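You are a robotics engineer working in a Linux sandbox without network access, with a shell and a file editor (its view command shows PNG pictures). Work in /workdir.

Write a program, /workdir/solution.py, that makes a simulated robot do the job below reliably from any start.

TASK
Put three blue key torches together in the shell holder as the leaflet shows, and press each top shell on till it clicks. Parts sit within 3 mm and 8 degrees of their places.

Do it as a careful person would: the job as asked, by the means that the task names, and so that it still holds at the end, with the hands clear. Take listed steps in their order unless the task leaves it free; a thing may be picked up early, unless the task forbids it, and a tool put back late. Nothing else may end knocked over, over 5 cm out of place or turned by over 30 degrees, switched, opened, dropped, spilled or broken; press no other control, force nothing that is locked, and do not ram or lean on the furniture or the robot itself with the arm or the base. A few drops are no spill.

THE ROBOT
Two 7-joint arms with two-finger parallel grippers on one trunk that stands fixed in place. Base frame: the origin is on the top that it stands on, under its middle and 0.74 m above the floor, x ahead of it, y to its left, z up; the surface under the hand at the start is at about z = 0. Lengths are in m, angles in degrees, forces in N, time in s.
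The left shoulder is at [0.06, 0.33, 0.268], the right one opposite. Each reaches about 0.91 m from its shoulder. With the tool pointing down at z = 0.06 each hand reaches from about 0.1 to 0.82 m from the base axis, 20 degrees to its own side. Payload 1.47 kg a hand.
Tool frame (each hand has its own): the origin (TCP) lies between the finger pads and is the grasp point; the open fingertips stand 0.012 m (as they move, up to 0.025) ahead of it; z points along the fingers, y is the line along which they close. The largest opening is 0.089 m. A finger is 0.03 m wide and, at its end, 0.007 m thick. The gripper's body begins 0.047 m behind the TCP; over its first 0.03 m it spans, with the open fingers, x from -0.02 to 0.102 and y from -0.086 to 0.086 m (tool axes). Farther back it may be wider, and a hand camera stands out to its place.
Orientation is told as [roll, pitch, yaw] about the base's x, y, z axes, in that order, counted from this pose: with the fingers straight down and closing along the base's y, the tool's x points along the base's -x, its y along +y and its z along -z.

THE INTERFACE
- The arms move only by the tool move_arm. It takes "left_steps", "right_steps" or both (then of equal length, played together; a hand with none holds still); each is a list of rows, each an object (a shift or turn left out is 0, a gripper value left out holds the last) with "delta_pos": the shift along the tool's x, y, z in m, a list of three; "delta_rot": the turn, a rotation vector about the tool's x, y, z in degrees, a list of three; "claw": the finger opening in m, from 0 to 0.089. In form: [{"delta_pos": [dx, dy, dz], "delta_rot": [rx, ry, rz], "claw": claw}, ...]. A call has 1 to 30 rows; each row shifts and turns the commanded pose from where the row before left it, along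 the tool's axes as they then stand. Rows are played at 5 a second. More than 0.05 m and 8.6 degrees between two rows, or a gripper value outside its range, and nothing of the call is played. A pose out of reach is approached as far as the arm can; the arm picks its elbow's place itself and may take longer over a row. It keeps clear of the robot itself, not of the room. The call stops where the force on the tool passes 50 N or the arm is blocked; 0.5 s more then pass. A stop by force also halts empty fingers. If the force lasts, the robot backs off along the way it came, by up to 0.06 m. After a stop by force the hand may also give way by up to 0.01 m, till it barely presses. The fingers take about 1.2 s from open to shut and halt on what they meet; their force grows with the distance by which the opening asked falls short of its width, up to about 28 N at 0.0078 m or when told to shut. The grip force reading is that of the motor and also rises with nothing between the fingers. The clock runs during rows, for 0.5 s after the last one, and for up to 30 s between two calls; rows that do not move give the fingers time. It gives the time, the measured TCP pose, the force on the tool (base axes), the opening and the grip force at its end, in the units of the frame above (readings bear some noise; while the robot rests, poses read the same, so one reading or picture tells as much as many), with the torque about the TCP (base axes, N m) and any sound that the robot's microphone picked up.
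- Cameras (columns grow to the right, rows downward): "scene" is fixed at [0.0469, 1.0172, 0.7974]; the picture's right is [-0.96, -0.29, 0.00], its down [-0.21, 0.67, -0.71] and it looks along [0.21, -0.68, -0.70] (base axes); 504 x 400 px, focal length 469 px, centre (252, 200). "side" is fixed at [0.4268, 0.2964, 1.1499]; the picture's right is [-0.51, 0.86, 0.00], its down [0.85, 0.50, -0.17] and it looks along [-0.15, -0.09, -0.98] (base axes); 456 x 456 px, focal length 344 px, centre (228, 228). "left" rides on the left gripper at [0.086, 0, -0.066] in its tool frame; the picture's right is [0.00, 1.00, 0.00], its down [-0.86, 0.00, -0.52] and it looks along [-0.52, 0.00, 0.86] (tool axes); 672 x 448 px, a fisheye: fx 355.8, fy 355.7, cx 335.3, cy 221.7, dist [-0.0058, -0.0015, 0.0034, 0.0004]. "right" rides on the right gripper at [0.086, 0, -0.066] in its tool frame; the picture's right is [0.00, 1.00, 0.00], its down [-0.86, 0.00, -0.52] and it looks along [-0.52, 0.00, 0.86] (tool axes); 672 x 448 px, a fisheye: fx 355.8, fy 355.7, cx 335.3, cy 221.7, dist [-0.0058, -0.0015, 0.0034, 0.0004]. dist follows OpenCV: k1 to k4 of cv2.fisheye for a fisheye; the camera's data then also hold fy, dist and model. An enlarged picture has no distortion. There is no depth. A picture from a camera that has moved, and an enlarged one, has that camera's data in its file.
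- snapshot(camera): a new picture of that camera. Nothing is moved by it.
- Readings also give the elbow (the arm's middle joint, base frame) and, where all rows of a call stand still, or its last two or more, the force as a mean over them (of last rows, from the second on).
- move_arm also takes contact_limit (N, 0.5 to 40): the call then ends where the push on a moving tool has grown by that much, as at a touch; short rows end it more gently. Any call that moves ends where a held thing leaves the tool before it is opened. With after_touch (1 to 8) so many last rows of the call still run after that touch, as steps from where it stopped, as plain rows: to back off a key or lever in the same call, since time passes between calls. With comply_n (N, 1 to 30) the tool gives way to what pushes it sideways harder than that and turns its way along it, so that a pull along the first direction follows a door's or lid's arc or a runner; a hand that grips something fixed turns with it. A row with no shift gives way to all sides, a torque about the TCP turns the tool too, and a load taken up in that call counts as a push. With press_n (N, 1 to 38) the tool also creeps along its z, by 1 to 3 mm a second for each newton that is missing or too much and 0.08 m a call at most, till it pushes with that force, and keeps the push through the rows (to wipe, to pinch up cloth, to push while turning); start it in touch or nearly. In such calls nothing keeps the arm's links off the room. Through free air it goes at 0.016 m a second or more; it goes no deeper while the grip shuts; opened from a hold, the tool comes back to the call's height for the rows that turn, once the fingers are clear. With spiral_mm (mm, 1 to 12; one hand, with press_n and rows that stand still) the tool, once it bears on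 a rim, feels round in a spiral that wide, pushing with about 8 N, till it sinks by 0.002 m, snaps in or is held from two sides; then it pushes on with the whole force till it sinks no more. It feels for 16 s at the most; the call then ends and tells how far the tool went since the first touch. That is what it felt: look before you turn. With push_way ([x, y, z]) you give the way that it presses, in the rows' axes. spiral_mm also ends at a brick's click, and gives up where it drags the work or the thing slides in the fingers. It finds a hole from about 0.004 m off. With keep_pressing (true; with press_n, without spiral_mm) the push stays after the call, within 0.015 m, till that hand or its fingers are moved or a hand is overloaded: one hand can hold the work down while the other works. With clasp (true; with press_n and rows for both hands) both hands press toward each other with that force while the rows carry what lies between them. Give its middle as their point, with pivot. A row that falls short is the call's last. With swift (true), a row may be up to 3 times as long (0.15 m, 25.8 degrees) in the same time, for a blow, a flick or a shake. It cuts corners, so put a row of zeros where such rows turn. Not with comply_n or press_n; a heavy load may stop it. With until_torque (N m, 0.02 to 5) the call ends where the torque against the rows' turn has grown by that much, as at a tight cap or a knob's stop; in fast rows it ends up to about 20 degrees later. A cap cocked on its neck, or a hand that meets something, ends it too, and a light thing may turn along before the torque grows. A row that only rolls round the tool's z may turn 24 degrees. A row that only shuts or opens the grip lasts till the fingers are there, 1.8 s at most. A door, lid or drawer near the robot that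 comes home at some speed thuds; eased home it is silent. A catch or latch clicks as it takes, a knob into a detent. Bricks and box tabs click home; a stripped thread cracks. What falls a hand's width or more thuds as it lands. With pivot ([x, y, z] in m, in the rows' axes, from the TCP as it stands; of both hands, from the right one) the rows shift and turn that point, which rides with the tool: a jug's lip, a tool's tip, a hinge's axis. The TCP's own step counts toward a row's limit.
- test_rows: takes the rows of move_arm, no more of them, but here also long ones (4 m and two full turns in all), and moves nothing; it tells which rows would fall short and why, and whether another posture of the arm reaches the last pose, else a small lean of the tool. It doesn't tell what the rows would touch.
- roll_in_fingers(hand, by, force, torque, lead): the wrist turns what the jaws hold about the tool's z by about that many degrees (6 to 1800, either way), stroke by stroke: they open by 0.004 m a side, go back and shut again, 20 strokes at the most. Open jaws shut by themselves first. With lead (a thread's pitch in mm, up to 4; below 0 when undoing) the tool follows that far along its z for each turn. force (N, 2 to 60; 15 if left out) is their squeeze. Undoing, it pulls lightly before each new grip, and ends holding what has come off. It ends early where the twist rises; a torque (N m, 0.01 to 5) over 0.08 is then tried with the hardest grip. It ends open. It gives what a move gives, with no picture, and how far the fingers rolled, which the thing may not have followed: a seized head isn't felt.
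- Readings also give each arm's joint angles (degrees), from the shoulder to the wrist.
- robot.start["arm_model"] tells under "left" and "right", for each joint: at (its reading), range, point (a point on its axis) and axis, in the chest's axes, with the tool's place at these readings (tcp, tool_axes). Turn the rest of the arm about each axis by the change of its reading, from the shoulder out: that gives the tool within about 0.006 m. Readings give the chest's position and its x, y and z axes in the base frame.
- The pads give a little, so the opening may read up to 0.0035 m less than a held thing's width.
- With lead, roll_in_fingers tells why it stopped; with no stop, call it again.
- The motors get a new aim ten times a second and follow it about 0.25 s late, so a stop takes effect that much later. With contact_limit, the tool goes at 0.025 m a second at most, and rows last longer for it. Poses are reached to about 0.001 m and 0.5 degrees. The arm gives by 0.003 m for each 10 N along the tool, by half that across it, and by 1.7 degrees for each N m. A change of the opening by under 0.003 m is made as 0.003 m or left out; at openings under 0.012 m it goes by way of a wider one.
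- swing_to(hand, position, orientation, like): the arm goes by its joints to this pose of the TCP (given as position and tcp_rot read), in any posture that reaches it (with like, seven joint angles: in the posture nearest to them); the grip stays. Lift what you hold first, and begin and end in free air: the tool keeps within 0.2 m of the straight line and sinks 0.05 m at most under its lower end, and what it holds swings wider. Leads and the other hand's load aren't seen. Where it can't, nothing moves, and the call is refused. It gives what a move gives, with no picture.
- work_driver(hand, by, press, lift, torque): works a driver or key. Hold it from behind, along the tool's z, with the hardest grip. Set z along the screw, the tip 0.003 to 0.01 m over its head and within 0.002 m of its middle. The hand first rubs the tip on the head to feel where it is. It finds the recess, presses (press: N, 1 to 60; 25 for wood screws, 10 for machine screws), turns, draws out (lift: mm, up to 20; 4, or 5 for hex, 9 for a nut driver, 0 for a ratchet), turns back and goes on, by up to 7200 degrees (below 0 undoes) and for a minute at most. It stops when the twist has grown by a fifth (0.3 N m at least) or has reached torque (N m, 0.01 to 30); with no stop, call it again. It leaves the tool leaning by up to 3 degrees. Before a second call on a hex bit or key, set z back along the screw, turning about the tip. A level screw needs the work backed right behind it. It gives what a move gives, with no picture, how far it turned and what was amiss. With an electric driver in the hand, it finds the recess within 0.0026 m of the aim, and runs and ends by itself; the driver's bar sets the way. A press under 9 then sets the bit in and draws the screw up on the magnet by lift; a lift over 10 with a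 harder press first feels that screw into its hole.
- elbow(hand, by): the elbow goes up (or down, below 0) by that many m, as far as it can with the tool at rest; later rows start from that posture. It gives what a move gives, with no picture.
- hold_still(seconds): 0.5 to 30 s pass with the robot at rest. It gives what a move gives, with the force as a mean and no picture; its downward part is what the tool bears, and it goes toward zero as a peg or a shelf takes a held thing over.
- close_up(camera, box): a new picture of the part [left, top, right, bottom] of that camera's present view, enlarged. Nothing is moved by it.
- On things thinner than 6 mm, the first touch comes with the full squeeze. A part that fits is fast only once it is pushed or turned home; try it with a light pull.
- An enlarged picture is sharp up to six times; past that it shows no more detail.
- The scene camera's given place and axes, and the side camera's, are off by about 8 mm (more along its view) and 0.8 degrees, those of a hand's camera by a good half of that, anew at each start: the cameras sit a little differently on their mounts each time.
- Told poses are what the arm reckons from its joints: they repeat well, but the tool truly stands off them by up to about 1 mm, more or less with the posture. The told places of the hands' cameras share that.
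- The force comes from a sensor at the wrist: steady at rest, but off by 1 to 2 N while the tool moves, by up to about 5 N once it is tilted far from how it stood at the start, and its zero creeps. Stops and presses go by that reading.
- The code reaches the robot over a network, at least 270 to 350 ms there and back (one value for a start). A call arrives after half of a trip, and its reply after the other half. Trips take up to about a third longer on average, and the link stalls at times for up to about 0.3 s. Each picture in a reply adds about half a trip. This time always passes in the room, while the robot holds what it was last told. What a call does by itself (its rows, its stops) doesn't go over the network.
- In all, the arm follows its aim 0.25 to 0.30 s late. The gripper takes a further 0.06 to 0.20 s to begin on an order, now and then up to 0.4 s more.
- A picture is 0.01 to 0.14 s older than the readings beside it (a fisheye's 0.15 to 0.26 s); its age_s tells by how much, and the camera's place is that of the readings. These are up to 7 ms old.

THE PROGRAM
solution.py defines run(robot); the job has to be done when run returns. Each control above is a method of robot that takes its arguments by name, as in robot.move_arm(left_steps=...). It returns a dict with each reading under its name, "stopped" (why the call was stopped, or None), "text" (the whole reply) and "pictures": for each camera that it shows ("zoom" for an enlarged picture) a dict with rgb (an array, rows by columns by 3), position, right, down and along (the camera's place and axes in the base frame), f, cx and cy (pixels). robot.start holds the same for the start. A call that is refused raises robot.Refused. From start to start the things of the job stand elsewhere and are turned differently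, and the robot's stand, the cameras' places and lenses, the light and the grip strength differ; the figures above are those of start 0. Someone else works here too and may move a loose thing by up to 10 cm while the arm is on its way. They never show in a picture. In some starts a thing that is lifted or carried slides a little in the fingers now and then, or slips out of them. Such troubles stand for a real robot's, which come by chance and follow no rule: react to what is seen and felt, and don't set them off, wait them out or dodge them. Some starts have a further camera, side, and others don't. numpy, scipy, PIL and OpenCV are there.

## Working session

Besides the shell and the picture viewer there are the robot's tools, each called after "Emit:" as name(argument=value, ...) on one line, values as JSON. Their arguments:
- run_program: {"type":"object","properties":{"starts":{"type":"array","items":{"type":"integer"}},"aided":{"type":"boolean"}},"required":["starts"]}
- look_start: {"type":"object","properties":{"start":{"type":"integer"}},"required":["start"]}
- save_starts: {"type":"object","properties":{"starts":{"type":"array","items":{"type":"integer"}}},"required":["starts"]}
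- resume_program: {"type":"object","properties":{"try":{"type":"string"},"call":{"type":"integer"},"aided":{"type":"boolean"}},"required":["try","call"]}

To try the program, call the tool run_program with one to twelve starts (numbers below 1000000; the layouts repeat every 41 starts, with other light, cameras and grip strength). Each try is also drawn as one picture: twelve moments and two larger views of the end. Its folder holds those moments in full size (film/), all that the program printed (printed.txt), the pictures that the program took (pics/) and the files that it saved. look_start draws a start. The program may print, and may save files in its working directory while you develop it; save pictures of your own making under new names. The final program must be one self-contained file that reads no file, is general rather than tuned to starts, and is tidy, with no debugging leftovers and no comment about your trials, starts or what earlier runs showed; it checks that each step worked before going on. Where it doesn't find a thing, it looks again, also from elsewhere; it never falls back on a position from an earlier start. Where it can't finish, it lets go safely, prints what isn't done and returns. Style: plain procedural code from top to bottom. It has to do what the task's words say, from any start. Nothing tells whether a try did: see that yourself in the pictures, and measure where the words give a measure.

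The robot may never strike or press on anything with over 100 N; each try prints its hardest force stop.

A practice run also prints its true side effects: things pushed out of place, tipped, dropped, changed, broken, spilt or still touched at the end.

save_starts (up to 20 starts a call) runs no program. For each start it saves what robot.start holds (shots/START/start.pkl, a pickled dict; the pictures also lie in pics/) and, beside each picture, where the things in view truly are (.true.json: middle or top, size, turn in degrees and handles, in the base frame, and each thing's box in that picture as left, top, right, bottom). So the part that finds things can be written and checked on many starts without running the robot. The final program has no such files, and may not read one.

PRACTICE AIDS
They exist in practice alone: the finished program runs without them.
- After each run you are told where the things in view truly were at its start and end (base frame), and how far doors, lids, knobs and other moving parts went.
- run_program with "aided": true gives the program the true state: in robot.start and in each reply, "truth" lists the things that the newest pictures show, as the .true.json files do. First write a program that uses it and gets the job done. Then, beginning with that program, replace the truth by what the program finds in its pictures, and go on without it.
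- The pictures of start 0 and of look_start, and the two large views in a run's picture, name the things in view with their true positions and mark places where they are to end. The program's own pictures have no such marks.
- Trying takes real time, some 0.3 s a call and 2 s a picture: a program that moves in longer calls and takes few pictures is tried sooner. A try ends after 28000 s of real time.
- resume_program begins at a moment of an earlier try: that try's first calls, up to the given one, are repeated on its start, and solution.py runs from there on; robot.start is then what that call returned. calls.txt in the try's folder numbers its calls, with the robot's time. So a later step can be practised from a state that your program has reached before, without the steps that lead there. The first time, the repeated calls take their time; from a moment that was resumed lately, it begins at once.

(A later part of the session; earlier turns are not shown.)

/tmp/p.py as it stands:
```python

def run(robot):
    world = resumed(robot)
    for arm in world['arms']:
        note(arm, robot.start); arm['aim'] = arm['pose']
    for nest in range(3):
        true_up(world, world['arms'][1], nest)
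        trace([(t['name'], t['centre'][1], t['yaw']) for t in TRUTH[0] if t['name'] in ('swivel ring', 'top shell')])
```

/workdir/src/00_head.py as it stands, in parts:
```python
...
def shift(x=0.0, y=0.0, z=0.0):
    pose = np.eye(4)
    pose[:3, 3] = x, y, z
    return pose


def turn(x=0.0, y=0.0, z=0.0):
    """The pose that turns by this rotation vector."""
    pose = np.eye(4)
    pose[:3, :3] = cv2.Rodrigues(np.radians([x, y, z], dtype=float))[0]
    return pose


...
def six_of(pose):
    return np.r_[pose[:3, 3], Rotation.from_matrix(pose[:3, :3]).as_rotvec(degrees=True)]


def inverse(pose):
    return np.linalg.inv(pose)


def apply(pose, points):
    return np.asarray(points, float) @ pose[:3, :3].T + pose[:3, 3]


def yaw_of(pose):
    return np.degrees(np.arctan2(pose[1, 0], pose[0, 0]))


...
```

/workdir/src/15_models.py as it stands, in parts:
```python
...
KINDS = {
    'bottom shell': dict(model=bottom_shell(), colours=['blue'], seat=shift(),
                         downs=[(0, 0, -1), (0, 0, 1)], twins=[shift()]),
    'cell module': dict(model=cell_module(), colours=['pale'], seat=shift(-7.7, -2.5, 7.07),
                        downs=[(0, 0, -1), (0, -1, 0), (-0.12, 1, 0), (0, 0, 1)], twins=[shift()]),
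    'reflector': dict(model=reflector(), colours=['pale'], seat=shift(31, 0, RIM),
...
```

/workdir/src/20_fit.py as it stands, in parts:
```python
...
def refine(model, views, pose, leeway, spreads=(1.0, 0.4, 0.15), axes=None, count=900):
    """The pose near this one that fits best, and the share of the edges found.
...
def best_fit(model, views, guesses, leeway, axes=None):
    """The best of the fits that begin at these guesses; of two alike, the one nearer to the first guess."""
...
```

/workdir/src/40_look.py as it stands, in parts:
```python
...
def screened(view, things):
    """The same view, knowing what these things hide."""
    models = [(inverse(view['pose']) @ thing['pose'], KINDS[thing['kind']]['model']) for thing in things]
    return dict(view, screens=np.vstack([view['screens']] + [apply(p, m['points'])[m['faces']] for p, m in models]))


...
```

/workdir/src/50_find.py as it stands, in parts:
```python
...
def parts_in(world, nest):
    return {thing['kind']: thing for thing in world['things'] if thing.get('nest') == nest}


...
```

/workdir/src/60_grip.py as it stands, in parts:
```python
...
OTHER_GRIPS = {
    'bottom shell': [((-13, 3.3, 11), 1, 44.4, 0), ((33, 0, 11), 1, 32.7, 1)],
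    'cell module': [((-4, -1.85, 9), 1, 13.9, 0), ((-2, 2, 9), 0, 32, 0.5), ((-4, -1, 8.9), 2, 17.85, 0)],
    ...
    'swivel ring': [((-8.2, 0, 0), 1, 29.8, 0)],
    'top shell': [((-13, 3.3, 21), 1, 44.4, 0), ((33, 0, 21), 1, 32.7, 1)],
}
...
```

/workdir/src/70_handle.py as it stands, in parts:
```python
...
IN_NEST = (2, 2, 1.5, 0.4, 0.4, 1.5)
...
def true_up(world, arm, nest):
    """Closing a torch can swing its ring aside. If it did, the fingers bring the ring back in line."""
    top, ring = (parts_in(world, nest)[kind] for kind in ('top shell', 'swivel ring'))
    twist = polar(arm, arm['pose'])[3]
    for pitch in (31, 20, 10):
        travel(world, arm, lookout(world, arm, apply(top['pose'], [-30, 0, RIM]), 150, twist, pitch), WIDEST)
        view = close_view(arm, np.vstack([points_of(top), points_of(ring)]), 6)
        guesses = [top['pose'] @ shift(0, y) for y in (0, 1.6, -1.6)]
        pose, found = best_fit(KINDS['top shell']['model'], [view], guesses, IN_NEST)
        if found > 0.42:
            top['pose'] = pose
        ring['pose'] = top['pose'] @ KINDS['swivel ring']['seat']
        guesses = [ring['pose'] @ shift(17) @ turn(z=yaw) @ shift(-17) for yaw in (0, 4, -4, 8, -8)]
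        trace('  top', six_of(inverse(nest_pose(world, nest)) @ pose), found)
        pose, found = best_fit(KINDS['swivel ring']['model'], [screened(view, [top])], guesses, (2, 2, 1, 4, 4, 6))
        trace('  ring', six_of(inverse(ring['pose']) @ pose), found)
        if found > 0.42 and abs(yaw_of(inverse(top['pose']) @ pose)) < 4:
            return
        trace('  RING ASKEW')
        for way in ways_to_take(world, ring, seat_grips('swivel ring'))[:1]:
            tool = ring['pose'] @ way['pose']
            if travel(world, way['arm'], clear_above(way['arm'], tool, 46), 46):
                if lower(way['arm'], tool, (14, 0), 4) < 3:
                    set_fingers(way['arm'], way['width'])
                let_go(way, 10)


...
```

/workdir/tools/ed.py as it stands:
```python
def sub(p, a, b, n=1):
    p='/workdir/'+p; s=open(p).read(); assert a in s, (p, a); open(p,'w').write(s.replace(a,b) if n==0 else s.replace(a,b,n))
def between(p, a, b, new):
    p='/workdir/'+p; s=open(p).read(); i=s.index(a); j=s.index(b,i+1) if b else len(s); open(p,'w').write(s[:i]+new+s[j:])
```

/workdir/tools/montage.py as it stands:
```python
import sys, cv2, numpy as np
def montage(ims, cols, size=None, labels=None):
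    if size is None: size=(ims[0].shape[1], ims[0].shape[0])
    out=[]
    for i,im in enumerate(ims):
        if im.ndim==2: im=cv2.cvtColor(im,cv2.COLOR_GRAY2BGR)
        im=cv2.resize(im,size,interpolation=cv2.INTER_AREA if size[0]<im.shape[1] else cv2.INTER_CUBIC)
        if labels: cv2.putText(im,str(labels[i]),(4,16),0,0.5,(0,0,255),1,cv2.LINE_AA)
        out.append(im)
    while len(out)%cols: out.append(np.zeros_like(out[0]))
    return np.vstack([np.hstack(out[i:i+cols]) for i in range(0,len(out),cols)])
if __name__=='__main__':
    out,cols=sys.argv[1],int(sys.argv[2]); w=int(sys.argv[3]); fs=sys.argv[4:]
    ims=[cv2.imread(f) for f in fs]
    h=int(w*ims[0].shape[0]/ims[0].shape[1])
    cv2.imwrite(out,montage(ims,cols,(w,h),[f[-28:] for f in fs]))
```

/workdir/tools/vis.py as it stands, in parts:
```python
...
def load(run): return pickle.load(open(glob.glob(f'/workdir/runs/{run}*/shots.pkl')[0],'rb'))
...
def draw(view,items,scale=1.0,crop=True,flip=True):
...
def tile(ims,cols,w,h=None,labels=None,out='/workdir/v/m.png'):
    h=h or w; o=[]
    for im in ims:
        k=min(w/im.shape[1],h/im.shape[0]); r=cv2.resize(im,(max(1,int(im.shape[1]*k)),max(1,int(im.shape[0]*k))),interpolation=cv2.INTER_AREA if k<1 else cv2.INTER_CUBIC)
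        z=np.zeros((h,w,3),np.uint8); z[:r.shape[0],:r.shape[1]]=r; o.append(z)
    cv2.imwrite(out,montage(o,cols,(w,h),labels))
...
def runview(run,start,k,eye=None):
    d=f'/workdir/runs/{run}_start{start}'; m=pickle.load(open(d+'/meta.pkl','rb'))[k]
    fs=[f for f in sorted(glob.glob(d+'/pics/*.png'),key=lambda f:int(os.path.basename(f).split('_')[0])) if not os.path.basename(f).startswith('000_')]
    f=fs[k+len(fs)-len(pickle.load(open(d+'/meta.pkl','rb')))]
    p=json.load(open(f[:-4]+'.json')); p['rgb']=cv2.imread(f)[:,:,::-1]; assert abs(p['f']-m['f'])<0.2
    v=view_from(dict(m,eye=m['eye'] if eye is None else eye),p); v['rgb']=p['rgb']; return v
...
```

View /workdir/runs/061_start52/pics/651_zoom.png

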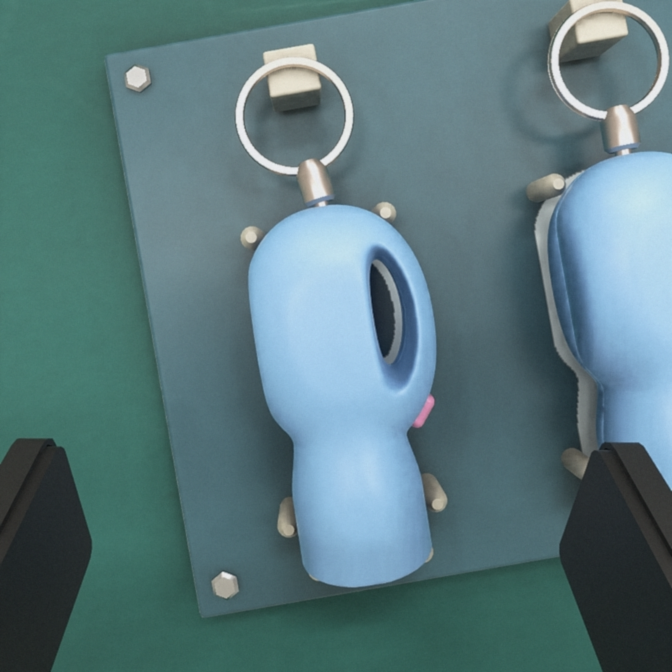

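```bash
cd /workdir; cat > /tmp/t.py <<'E'
exec(open('/workdir/tools/vis.py').read())
world=pickle.load(open('runs/057_start52/world_587.pkl','rb'))
ims=[]
for k in range(3):
    view=runview('061',52,k)
    top,ring=(parts_in(world,k)[kind] for kind in ('top shell','swivel ring'))
    pose,found=best_fit(KINDS['top shell']['model'],[view],[top['pose']@shift(0,y) for y in (0,1.6,-1.6)],IN_NEST); top['pose']=pose
    seat=pose@KINDS['swivel ring']['seat']; v=screened(view,[top]); M=KINDS['swivel ring']['model']
    for yaw in (-8,-4,0,4,8,12):
        p,f=refine(M,[v],seat@shift(17)@turn(z=yaw)@shift(-17),(2,2,1,4,4,6),(1.0,0.6,0.3,0.15))
        print(k,yaw,six_of(inverse(seat)@p),round(f,2),'loop',apply(inverse(seat)@p,[-8.2,0,0]),'neck',apply(inverse(seat)@p,[17,0,0]))
    ims.append(draw(view,[(M,inverse(view['pose'])@p),(M,inverse(view['pose'])@seat)],4))
tile(ims,3,500)
E
python /tmp/t.py
```

```text
0 -8 [ 1.98  0.92  0.02 -6.73  0.93 -6.09] 0.12 loop [-6.17  1.8   0.1 ] neck [18.88 -0.89 -0.15]
0 -4 [ 1.78 -0.37  0.58  5.34  1.78  5.44] 0.19 loop [-6.38 -1.16  0.79] neck [18.69  1.26  0.12]
0 0 [ 0.48 -1.38 -0.78 -0.25  3.37 10.01] 0.53 loop [-7.58 -2.8  -0.3 ] neck [17.19  1.57 -1.78]
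0 4 [ 0.48 -1.38 -0.78 -0.33  3.36 10.01] 0.53 loop [-7.58 -2.8  -0.3 ] neck [17.2   1.57 -1.78]
0 8 [ 0.48 -1.38 -0.78 -0.33  3.37 10.02] 0.53 loop [-7.58 -2.81 -0.3 ] neck [17.19  1.57 -1.78]
0 12 [ 0.62 -2.53 -0.6  -0.49  2.92  1.97] 0.52 loop [-7.57 -2.81 -0.18] neck [17.58 -1.95 -1.47]
1 -8 [ 1.46  0.48 -0.21  2.62  0.78 -6.19] 0.2 loop [-6.69  1.36 -0.08] neck [18.36 -1.34 -0.48]
1 -4 [ 0.16 -0.4  -0.81  0.21  3.34 -1.59] 0.53 loop [-8.02 -0.17 -0.33] neck [17.12 -0.87 -1.8 ]
1 0 [ 0.16 -0.4  -0.8   0.19  3.32 -1.58] 0.53 loop [-8.02 -0.17 -0.33] neck [17.13 -0.87 -1.79]
1 4 [ 0.16 -0.4  -0.81  0.18  3.34 -1.57] 0.53 loop [-8.02 -0.17 -0.33] neck [17.12 -0.86 -1.8 ]
1 8 [ 1.74 -1.27  0.57 -6.31  1.01  3.43] 0.17 loop [-6.44 -1.75  0.74] neck [18.71 -0.27  0.22]
1 12 [ 1.01 -2.26 -0.32 -1.66 -1.2  -2.32] 0.18 loop [-7.18 -1.93 -0.49] neck [17.99 -2.94  0.05]
2 -8 [ 0.55  0.22 -0.18 -1.36 -4.47 -4.67] 0.21 loop [-7.6   0.88 -0.82] neck [17.44 -1.14  1.16]
2 -4 [ 0.06  0.2  -0.54  6.51  2.84 -4.9 ] 0.19 loop [-8.1   0.88 -0.09] neck [16.98 -1.2  -1.46]
2 0 [-0.05 -0.96 -0.79 -0.73  3.5  -0.49] 0.54 loop [-8.24 -0.89 -0.29] neck [16.91 -1.11 -1.83]
2 4 [-0.06 -0.96 -0.81 -0.73  3.54 -0.48] 0.54 loop [-8.24 -0.89 -0.3 ] neck [16.91 -1.11 -1.86]
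2 8 [-0.06 -0.96 -0.79 -0.76  3.5  -0.47] 0.54 loop [-8.24 -0.89 -0.29] neck [16.91 -1.11 -1.82]
2 12 [ 1.61 -1.8   1.11 -6.56  1.85  4.57] 0.2 loop [-6.56 -2.43  1.41] neck [18.55 -0.48  0.49]
```

View /workdir/v/m.png

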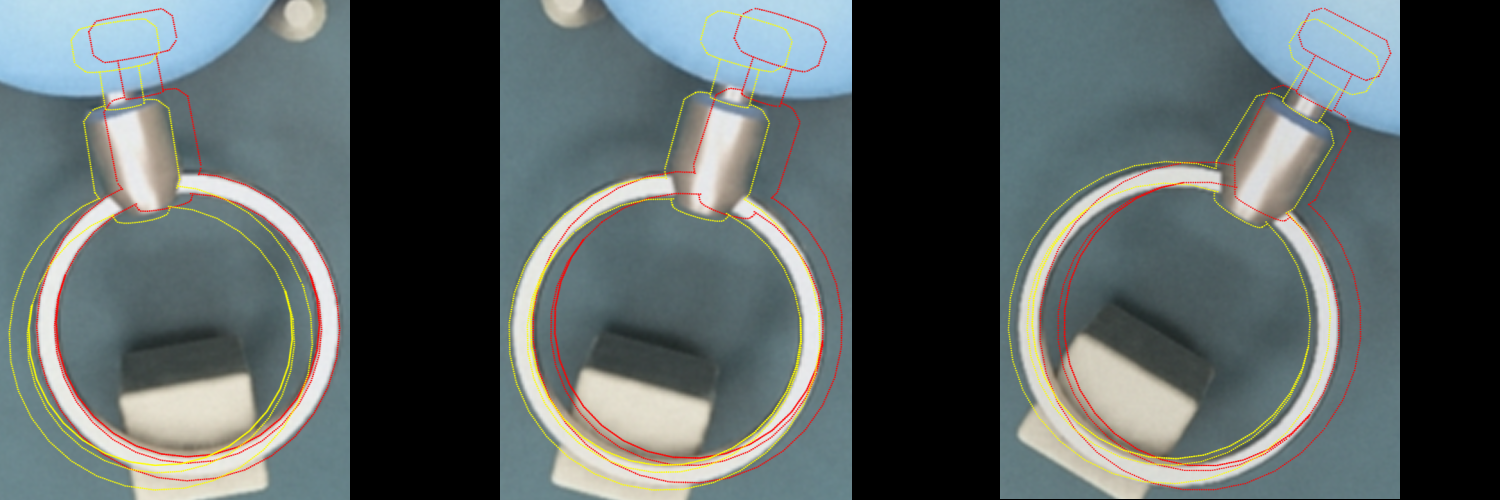

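```bash
cd /workdir; cat > /tmp/e.py <<'E'
exec(open('tools/ed.py').read())
sub('src/70_handle.py',"""        if found > 0.42 and abs(yaw_of(inverse(top['pose']) @ pose)) < 4:
""","""        if found > 0.42 and abs(apply(inverse(ring['pose']) @ pose, [-8.2, 0, 0])[1]) < 1.9:
""")
sub('src/60_grip.py',"((33, 0, 21), 1, 32.7, 1)]","((33, 0, 21), 1, 32.7, 3)]")
sub('src/60_grip.py',"((33, 0, 11), 1, 32.7, 1)]","((33, 0, 11), 1, 32.7, 3)]")
E
python /tmp/e.py; tools/build.sh -r 057_start52 587 dev/log.py /tmp/p.py
```

```text
1933 solution.py
```

Emit:
resume_program(try="057_start52", call=587, aided=true)

```text
start 52: the program ran to its end; ended at 1248 s after 14 calls; force stops 0; side effects: none; picture: runs/062_start52/film.png
truly, at the start (base frame, m): bottom shell middle [0.234, 0.467, 0.01], turned 72.0 degrees; cell module middle [0.183, 0.171, 0.009], turned -156.0 degrees; lamp reflector middle [0.151, 0.012, 0.012], turned 23.0 degrees; large button middle [0.187, -0.038, 0.004], turned 169.0 degrees; swivel ring middle [0.247, -0.209, 0.013], turned 15.0 degrees; bottom shell middle [0.305, 0.283, 0.01], turned 116.0 degrees; cell module middle [0.436, 0.127, 0.009], turned -21.0 degrees; lamp reflector middle [0.065, -0.063, 0.012], turned 89.0 degrees; large button middle [0.428, -0.041, 0.004], turned -126.0 degrees; swivel ring middle [0.262, -0.263, 0.013], turned 15.0 degrees; bottom shell middle [0.333, 0.462, 0.01], turned 170.0 degrees; cell module middle [0.393, 0.207, 0.009], turned 120.0 degrees; lamp reflector middle [0.379, -0.143, 0.012], turned 13.0 degrees; large button middle [0.2, 0.012, 0.004], turned -117.0 degrees; swivel ring middle [0.276, -0.317, 0.013], turned 15.0 degrees; top shell middle [0.051, -0.163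, 0.008], turned -97.0 degrees
truly, at the end (base frame, m): bottom shell middle [0.334, 0.103, 0.018], turned 0.0 degrees; large button middle [0.343, 0.036, 0.024], turned -39.0 degrees; swivel ring middle [0.273, 0.101, 0.024], turned 2.0 degrees; bottom shell middle [0.335, -0.056, 0.018], turned -1.0 degrees; large button middle [0.342, 0.116, 0.024], turned -37.0 degrees; swivel ring middle [0.274, 0.021, 0.024], turned 0.0 degrees; bottom shell middle [0.335, 0.023, 0.018], turned 0.0 degrees; large button middle [0.343, -0.044, 0.024], turned -39.0 degrees; swivel ring middle [0.274, -0.057, 0.024], turned 2.0 degrees; top shell middle [0.334, 0.103, 0.032], turned 0.0 degrees; top shell middle [0.335, 0.023, 0.032], turned 0.0 degrees; top shell middle [0.335, -0.056, 0.032], turned -1.0 degrees; leaflet middle [0.572, 0.041, 0.133], turned -91.0 degrees; parts rest middle [0.285, -0.257, 0.009], turned -75.0 degrees
```

```bash
cd /workdir; cat runs/062_start52/log.txt | cut -c1-220; cat src/50_find*
```

```text
[0]   top [-1.54  0.6   0.04  0.04 -0.29 -1.18] 0.83
  ring [ 0.59 -2.57 -0.78 -0.61  3.3   1.68] 0.52
  RING ASKEW
    lower 0 [ 0.21 -0.08 -0.02] [0.09 0.03 0.04] [ 0.3  0.4 -0.3] 45.6
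  opened 39.7 [ 0.22  0.46 -0.24]
[1]   top [-1.02  0.53 -0.09  0.3  -0.13 -1.54] 0.79
  ring [ 1.05  0.04 -1.44 -0.96  4.33  4.22] 0.65
[('swivel ring', 0.101, 2.0), ('swivel ring', 0.021, 0.0), ('swivel ring', -0.057, 2.0), ('top shell', 0.103, 0.0), ('top shell', 0.023, 0.0), ('top shell', -0.056, -1.0)]
[2]   top [-1.3  -0.99  0.44  0.1  -0.34 -0.19] 0.87
  ring [ 0.12 -0.52 -1.04  0.08  3.66 -2.43] 0.52
[('swivel ring', 0.101, 2.0), ('swivel ring', 0.021, 0.0), ('swivel ring', -0.057, 2.0), ('top shell', 0.103, 0.0), ('top shell', 0.023, 0.0), ('top shell', -0.056, -1.0)]
[3]   top [-0.99 -0.24  0.2   0.26 -0.31 -0.36] 0.87
  ring [-0.1  -0.91 -1.06 -0.57  3.98 -0.03] 0.52
[('swivel ring', 0.101, 2.0), ('swivel ring', 0.021, 0.0), ('swivel ring', -0.057, 2.0), ('top shell', 0.103, 0.0), ('top shell', 0.023, 0.0), ('top shell', -0.056, -1.0)]


# ------------------------------------------------------------------ finding things

TABLE_MIDDLE = np.array([340.0, 100.0, 6.0])
ON_MAT = (5, 5, 0.7, 1, 1, 10)
PERCHED = (5, 5, 2, 5, 5, 10)
FREE = (8, 8, 8, 2, 2, 3)
ANYHOW = (5, 5, 5, 15, 15, 15)
AREAS = {'blue': (900, 7000), 'pink': (25, 500), 'pale': (90, 2500), 'tray': (9000, 24000)}
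# Where the hand stands to look over the table: the wrist's radius, its bearing outward and the tool's pitch.
STATIONS = [(215, -10, 20), (235, 45, 15), (215, -55, 20), (340, 35, 35), (340, -40, 35), (240, 100, 12)]


def colours(top):
    """Masks of the mat, the holder's plate and the parts' colours, told by their tint against the mat's."""
    logs = np.log(top['image'] + 8)
    red, blue, light = logs[..., 0] - logs[..., 1], logs[..., 2] - logs[..., 1], logs[..., 1]
    green = top['shown'] & (red < -0.25) & (blue < 0.03)
    if green.any():
        red, blue, light = (values - np.median(values[green]) for values in (red, blue, light))
    lit = top['shown'] & (light > -0.75)
    masks = dict(mat=lit & (np.abs(red) < 0.17) & (np.abs(blue) < 0.06), pink=lit & (red > 0.4) & (blue > 0.12),
                 blue=lit & (blue - 0.25 * red > 0.05) & (red < 0.42), board=top['shown'] & (red < 0.24) & (blue < -0.04),
                 plate=(np.abs(red - 0.25) < 0.12) & (np.abs(blue - 0.13) < 0.045) & (light < 0.27))
    masks['pale'] = masks['tray'] = lit & (red > 0.24) & ~masks['blue'] & ~masks['pink']
    return masks


def stray_mask(top, colour):
    """Where this colour shows on the mat or on the holder."""
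    masks = colours(top)
    return (masks[colour] | masks['board'] & (colour == 'pale')) & ~masks['plate']


def cover(top, points, grow):
    """The mask of what these points enclose in the picture, grown by some pixels."""
    mask = np.zeros(top['shown'].shape, np.uint8)
    spots = np.rint(pixels(top, apply(inverse(top['pose']), points))).astype(np.int32)
    cv2.fillConvexPoly(mask, cv2.convexHull(spots), 1)
    return cv2.dilate(mask, np.ones((2 * grow + 1,) * 2, np.uint8)) > 0


def points_of(thing):
    return apply(thing['pose'], KINDS[thing['kind']]['model']['points'])


def parts_in(world, nest):
    return {thing['kind']: thing for thing in world['things'] if thing.get('nest') == nest}


def neighbours(world, thing):
    return [other for other in world['things'] if other is not thing and norm((other['pose'] - thing['pose'])[:3, 3]) < 70]


def nest_pose(world, nest):
    return world['holder'] @ shift(0, (nest - 1) * NEST_PITCH)


def floor_under(world, point):
    x, y, _ = apply(inverse(world['holder']), point)
    return PLATE if -98 < x < 61 and abs(y) < 128 else 0.0


def patches(top, mask, colour, least, most):
    """The patches of a mask whose areas lie between these bounds."""
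    labels, _ = ndimage.label(ndimage.binary_closing(mask, iterations=2))
    found = [top['ground'][region][labels[region] == k + 1] for k, region in enumerate(ndimage.find_objects(labels))]
    return [dict(colour=colour, middle=patch.mean(0), points=patch) for patch in found
            if least < len(patch) * 1.25 ** 2 < most and np.ptp(patch, axis=0).max() < 2.2 * np.sqrt(most)]


def blobs(world, view, colour, strays):
    """Patches of a colour that nothing known accounts for. Strays are looked for on the holder and on other parts too."""
    top = overhead(view, np.r_[view['pose'][:2, 3], 8.0], 440, 1.25)
    things = [thing for thing in world['things'] if thing['kind'] != 'swivel ring' or world['trays']]
    known = [apply(world['leaflet'], leaflet())]
    known += [wire(circle(radii[0] + 6.5) + place, np.tile([0, 200], 12))[0] for place, _, radii in POSTS]
    trays = [apply(tray, TRAY) for tray in world['trays']]
    everything = known + trays + [apply(world['holder'], HOLDER_BODY)] + [points_of(thing) for thing in things]
    free = ~np.any([cover(top, points, 3) for points in everything], 0)
    least, most = AREAS[colour]
    if not strays:
        return patches(top, colours(top)[colour] & free, colour, least, most)
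    known += [points_of(thing) for thing in things if KINDS[thing['kind']]['colours'][-1] == colour
              or (colour == 'pale' and thing['kind'] == 'top shell')]
    if colour == 'pale':
        known += trays + [apply(nest_pose(world, nest), BLOCK) for nest in range(3)]
    mask = stray_mask(top, colour) & ~np.any([cover(top, points, 3) for points in known], 0)
    solid = ndimage.binary_opening(mask, iterations=1 if colour == 'pink' else 3)
    return patches(top, solid | mask & free, colour, 120 if colour == 'pale' else least / 2, most)


def grounded(kind, pose):
    """This pose of a part, shifted so that it touches the table with its middle over the origin."""
    model = KINDS[kind]['model']
    return shift(*-apply(pose, middle_of(model))[:2], -apply(pose, model['points'])[:, 2].min()) @ pose


def lying(kind, down):
    """The pose of a part that lies at the origin with this direction of its own pointing down."""
    axis = np.cross(down, [0, 0, -1]) + [1e-9, 0, 0]
    return grounded(kind, turn(*axis / norm(axis) * np.degrees(np.arctan2(norm(axis), -down[2]))))


def overlap(a, b):
    """Whether two finds take up the same room."""
    hulls = [cv2.convexHull(points_of(thing)[:, :2].astype(np.float32)) for thing in (a, b)]
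    share = cv2.intersectConvexConvex(*hulls)[0] / min(cv2.contourArea(hull) for hull in hulls)
    return share > (0.15 if a['kind'] == b['kind'] else 0.5)


def identify(world, arm, blob, strays):
    """Enlarge a patch and add the parts that it turns out to be. Strays are kinds that may lie on any side."""
    view = close_view(arm, np.vstack([blob['points'] - [0, 0, 8], blob['points'] + [0, 0, 12]]), 12)
    extent = norm(blob['points'] - blob['middle']).max()
    on_tray, floor, results = blob['colour'] == 'tray', floor_under(world, blob['middle']), []
    for kind, part in KINDS.items():
        if blob['colour'] == part['colours'][0] or (blob['colour'] in part['colours'] and kind in strays):
            reach = 8 + abs(extent - size_of(part['model'])) * 0.8
            for down in part['downs'][:None if kind in strays else 1]:
                guess = shift(*blob['middle'][:2], floor) @ (shift(z=ON_TRAY) if on_tray else lying(kind, down))
                fits = locate(part['model'], view, guess, reach, 180, ON_MAT, 8 if on_tray else 3)
                results += [(found, kind, pose) for pose, found in fits]
    trace('identify', blob['colour'], blob['middle'][:2], [(k[:4], round(f, 2)) for f, k, p in results])
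    for found, kind, pose in sorted(results, key=lambda result: (result[1] == 'top shell') - result[0]):
        thing = dict(kind=kind, pose=pose)
        if (found > (0.6 if strays else 0.42) and share_in_sight(view, points_of(thing)) > 0.85
                and not any(overlap(thing, other) for other in world['things'])):
            world['things'].append(thing)
            trace('  found', kind, six_of(pose), yaw_of(pose), round(found, 2))
            if on_tray and count_of(world, kind) == 3:
                world['trays'] = [ring['pose'] @ shift(z=-ON_TRAY) for ring in world['things'] if ring['kind'] == kind]
            if not on_tray or world['trays']:
                return


def count_of(world, kind):
    return sum(thing['kind'] == kind for thing in world['things'])


def missing(world):
    return [kind for kind in KINDS if count_of(world, kind) < 3]


def study(world, arm, strays):
    """Find the parts under the hand's camera. Returns the patches of missing parts' colours that stay unexplained."""
    view = wide_view(arm)
    camera = view['pose'][:3, 3]
    tried = []
    while True:
        wanted = {KINDS[kind]['colours'][-1 if world['trays'] else 0] for kind in missing(world)}
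        near = [blob for colour in sorted(wanted) for blob in blobs(world, view, colour, strays)
                if norm((blob['middle'] - camera)[:2]) < 0.8 * camera[2]]
        fresh = [blob for blob in near if all(norm(blob['middle'] - middle) > 6 for middle in tried)]
        if not fresh:
            return near
        blob = min(fresh, key=lambda b: norm(b['middle'] - camera))
        tried.append(blob['middle'])
        identify(world, arm, blob, missing(world) if strays else [])


def survey(world, strays):
    """Look over the table from one place after another, till all parts are known."""
    for offset, arm, (radius, bearing, pitch) in product((0, 1), world['arms'], STATIONS):
        goal = unpolar(arm, radius + 60 * offset, (bearing + 20 * offset) * arm['side'], HIGH, 180 + 50 * offset, 0, pitch)
        if missing(world) and goal[1, 3] > -480:
            travel(world, arm, goal, WIDEST)
            study(world, arm, strays)


def slants(kind):
    """Directions all round a part, leaving out those that its shape makes alike."""
    k = np.arange(40) + 0.5
    up, angle = 1 - k / 20, 2.39996 * k
    around = np.c_[np.sqrt(1 - up ** 2) * np.cos(angle), np.sqrt(1 - up ** 2) * np.sin(angle), up]
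    chosen = [np.divide(down, norm(down)) for down in KINDS[kind]['downs']]
    twins = np.array(KINDS[kind]['twins'])[:, :3, :3]
    for down in around[np.argsort(up)]:
        if (twins @ down @ np.transpose(chosen)).max() < np.cos(np.radians(20)):
            chosen.append(down)
    return chosen


def confirm(model, above, aside, pose):
    """Fit a part in the view from above and then in the one from aside, which tells its height."""
    pose, found = refine(model, [above], pose, ANYHOW)
    ray = apply(pose, middle_of(model)) - above['pose'][:3, 3]
    seen, found_too = best_fit(model, [aside], [shift(*ray * rise / ray[2]) @ pose for rise in (0, 4, -4, 8, -8)], PERCHED)
    sight = apply(seen, middle_of(model)) - aside['pose'][:3, 3]
    share = np.linalg.lstsq(np.c_[ray, -sight], (aside['pose'] - above['pose'])[:3, 3], rcond=None)[0][0]
    trace('   confirm', six_of(pose), found, found_too, 'rise', ray[2] * (share - 1), 'turned', gap_between(pose, seen)[1])
    return shift(*ray * (share - 1)) @ pose, (found + found_too) / 2 - max(gap_between(pose, seen)[1] - 5, 0) / 50


def hunt(world, arm, kind, place, reach, twist):
    """Search by shape round this place for a part that may lie on anything, at any slant."""
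    model, views = KINDS[kind]['model'], []
    middle, half = np.r_[place[:2], 18.0], reach + size_of(model)
    for pitch in (0, 31):
        travel(world, arm, lookout(world, arm, middle, 150 + half, twist, pitch), WIDEST)
        views.append(close_view(arm, wire(circle(half + 10), 0)[0] + middle))
    aside, above = views
    top = overhead(wide_view(arm), middle, 250, 1.25)
    tinted = ndimage.binary_dilation(stray_mask(top, KINDS[kind]['colours'][-1]), iterations=2).astype(np.float32)
    known = [thing['pose'] for thing in world['things'] if thing['kind'] == kind]
    for downs in (KINDS[kind]['downs'], slants(kind)):
        rough = [refine(model, [above], pose, ANYHOW, (2, 1, 0.5, 0.3), None, 250) for down, height in product(downs, (4, 20))
                 for pose in search(model, above, shift(*middle[:2], height) @ lying(kind, down), reach, 180, 2 + reach // 15)]
        poses = []
        for pose, _ in sorted(rough, key=lambda result: -result[1]):
            tint = lookup(tinted, pixels(top, apply(inverse(top['pose']) @ pose, model['cloud']))[None]).mean()
            if (tint > 0.6 and all(norm((other - pose)[:2, 3]) > 6 for other in known)
                    and all(sum(gap_between(other, pose)) > 5 for other in poses)):
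                poses.append(pose)
        fits = [confirm(model, above, aside, pose) for pose in poses[:5]]
        fits = [(pose, found) for pose, found in fits if -5 < apply(pose, model['points'])[:, 2].min() < 36]
        pose, found = max(fits, key=lambda result: result[1], default=(None, 0))
        trace('hunt', kind, middle, reach, [round(f, 2) for _, f in fits], pose is not None and six_of(pose))
        if found > 0.5:
            world['things'].append(dict(kind=kind, pose=pose, perched=True))
            return


def seek(world, arm, kind, place, radius):
    """Look for a missing part round this place from several sides, and then all over the table.

    On a torch or on the tray, its colour may not tell it.
    """
    known = count_of(world, kind)
    hides = [nest_pose(world, nest) @ shift(-10) for nest in range(3) if parts_in(world, nest)]
    hides = [pose[:3, 3] for pose in hides + [tray @ shift(23) for tray in world['trays']]]
    hides = sorted((hide for hide in hides if norm(hide - place) < radius), key=lambda hide: norm(hide - place))
    for twist in (180, 100, 260):
        travel(world, arm, lookout(world, arm, place, 280, twist, 31), WIDEST)
        odd = [blob for blob in study(world, arm, True) if blob['colour'] == KINDS[kind]['colours'][-1]]
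        odd = [(blob['middle'], 20) for blob in sorted(odd, key=lambda blob: -len(blob['points']))[:2]]
        for middle, reach in odd + [(hide, 45) for hide in hides] * (twist == 100):
            if count_of(world, kind) == known:
                hunt(world, arm, kind, middle, reach, twist)
        if count_of(world, kind) > known:
            return
    survey(world, True)


def find_again(world, arm, thing):
    world['things'] = [other for other in world['things'] if other is not thing]
    seek(world, arm, thing['kind'], thing['pose'][:3, 3] * [1, 1, 0], 110)


def find_holder(views):
    """The holder's pose and the share of its edges found, in the view that shows it best."""
    results = [(None, 0.0)]
    for view in views:
        top = overhead(view, np.r_[view['pose'][:2, 3], PLATE], 440, 2.5)
        labels, count = ndimage.label(ndimage.binary_fill_holes(colours(top)['blue']))
        for k in np.flatnonzero(np.bincount(labels.ravel())[1:] * 2.5 ** 2 > 14000):
            middle = top['ground'][labels == k + 1].mean(0)
            results += locate(HOLDER, view, shift(*middle), 70, 180, FREE, 2)
    return max(results, key=lambda result: result[1])


def find_leaflet(views):
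    """The leaflet stands where no view shows the mat, with mat before it and beside it."""
    tops = [overhead(view, TABLE_MIDDLE, 720, 3.0) for view in views]
    mat = np.any([colours(top)['mat'] for top in tops], 0)
    signs = np.where(mat, -1, np.any([top['shown'] for top in tops], 0)).astype(np.float32)
    offsets = np.stack(np.meshgrid(np.arange(-90, 91) * 3.0, np.arange(90, -91, -1) * 3.0, [0]), -1)[:, :, 0]
    results = []
    for yaw in np.arange(-24, 25, 1.5):
        x, y, _ = np.moveaxis(apply(turn(z=-yaw), offsets), -1, 0)
        inside = (x > 0) & (x < 60) & (np.abs(y) < 212)
        around = (x > -30) & (x < 60) & (np.abs(y) < 242) & ~inside
        scores = cv2.filter2D(signs, -1, (inside / inside.sum() - around / around.sum()).astype(np.float32))
        x, y, _ = tops[0]['ground'].reshape(-1, 3)[scores.argmax()]
        results.append((scores.max(), shift(x, y) @ turn(z=yaw)))
    return max(results, key=lambda result: result[0])[1]


def settle_camera(world, arm, sights):
    """Place the camera on the hand, and the holder on the table, so that they agree with all sights.

    A sight is the tool's pose (None for the pads), points of a model, and where the camera saw them.
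    """
    def misses(values):
        eye, plate = arm['eye'] @ pose_from(values[:6]), world['holder'] @ pose_from(values[6:])
        errors = [values / [80, 80, 80, 10, 10, 10, 200, 200, 200, 5, 5, 50], [(plate[2, 3] - PLATE) / 3]]
        for tool, points, seen in sights:
            if tool is None:
                errors.append(3 * (apply(inverse(eye), points) - seen).mean(0))
            else:
                now = apply(inverse(tool @ eye) @ plate, points)
                errors.append((now / norm(now)[:, None] - seen / norm(seen)[:, None]).ravel() * 200 / len(seen) ** 0.5)
        return np.concatenate(errors)

    result = least_squares(misses, np.zeros(12))
    trace('calibrated', arm['hand'], result.x, np.sqrt(2 * result.cost / max(len(sights), 1)))
    arm['eye'] = arm['eye'] @ pose_from(result.x[:6])
    world['holder'] = world['holder'] @ pose_from(result.x[6:])


def calibrate(world, arm):
    """Find how the camera truly sits on the hand, from views of the holder from several sides and of the pads."""
    sights, points = [], HOLDER['points'][::8]
    for twist, pitch, nest in ((180, 31, 0), (250, 0, 1), (290, 31, -1), (180, 0, -1), (110, 0, 1), (70, 31, 0)):
        target = apply(world['holder'], [0, nest * NEST_PITCH, 0])
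        travel(world, arm, lookout(world, arm, target, 200, twist, pitch), WIDEST)
        view = close_view(arm, apply(world['holder'], HOLDER['points']), 15)
        pose, found = locate(HOLDER, view, world['holder'], 30, 4, FREE, 1)[0]
        trace('sight', arm['hand'], twist, six_of(pose), round(found, 2))
        if found > 0.5:
            sights.append((arm['pose'], points, apply(inverse(view['pose']) @ pose, points)))
    settle_camera(world, arm, sights)
    set_fingers(arm, 45)
    points = np.vstack([apply(finger_pose(arm['gap'], yaw), finger()['points']) for yaw in (0, 180)])
    view = close_view(arm, apply(arm['pose'], points))
    views = [dict(view, screens=view['screens'][:0], yaw=yaw) for yaw in (0, 180)]
    values, found = fit(finger(), views, lambda v, one: inverse(arm['eye']) @ shift(*v[:3])
                        @ finger_pose(arm['gap'] + v[3], one['yaw']), np.zeros(4), [2, 2, 2, 0.5], (1, 0.5, 0.25, 0.15))
    trace('pads', values, found)
    if found > 0.35:
        sights.append((None, points, apply(inverse(arm['eye']), points + values[:3])))
        settle_camera(world, arm, sights)
    return len(sights) >= 5


def first_views(world):
    """Views over the table, as many as it takes to find the holder; none if it isn't found."""
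    views = []
    for offset, arm in product((0, 1), world['arms']):
        for radius, bearing in ((205, -50), (205, -10), (255, 30)):
            travel(world, arm, unpolar(arm, radius + 60 * offset, (bearing + 20 * offset) * arm['side'], HIGH, 180, 0, 31))
            views.append(wide_view(arm))
        world['holder'], found = find_holder(views[-3:])
        trace('holder', found)
        if found > 0.45:
            return views
    return []


def take_stock(world):
    """Find the holder, the leaflet and the parts. Returns whether the work can begin."""
    for arm in world['arms']:
        move(arm, [at_height(arm['pose'], HIGH + 10)], claw=WIDEST)
    views = first_views(world)
    if not views:
        return False
    world['leaflet'] = find_leaflet(views)
    for arm in world['arms'][::-1]:
        if not calibrate(world, arm):
            calibrate(world, arm)
    for view in views:
        view['pose'] = view['tool'] @ view['arm']['eye']
    world['leaflet'] = find_leaflet(views)
    trace('holder', six_of(world['holder']), 'leaflet', six_of(world['leaflet']))
    survey(world, False)
    save_world(world)
    return True
```

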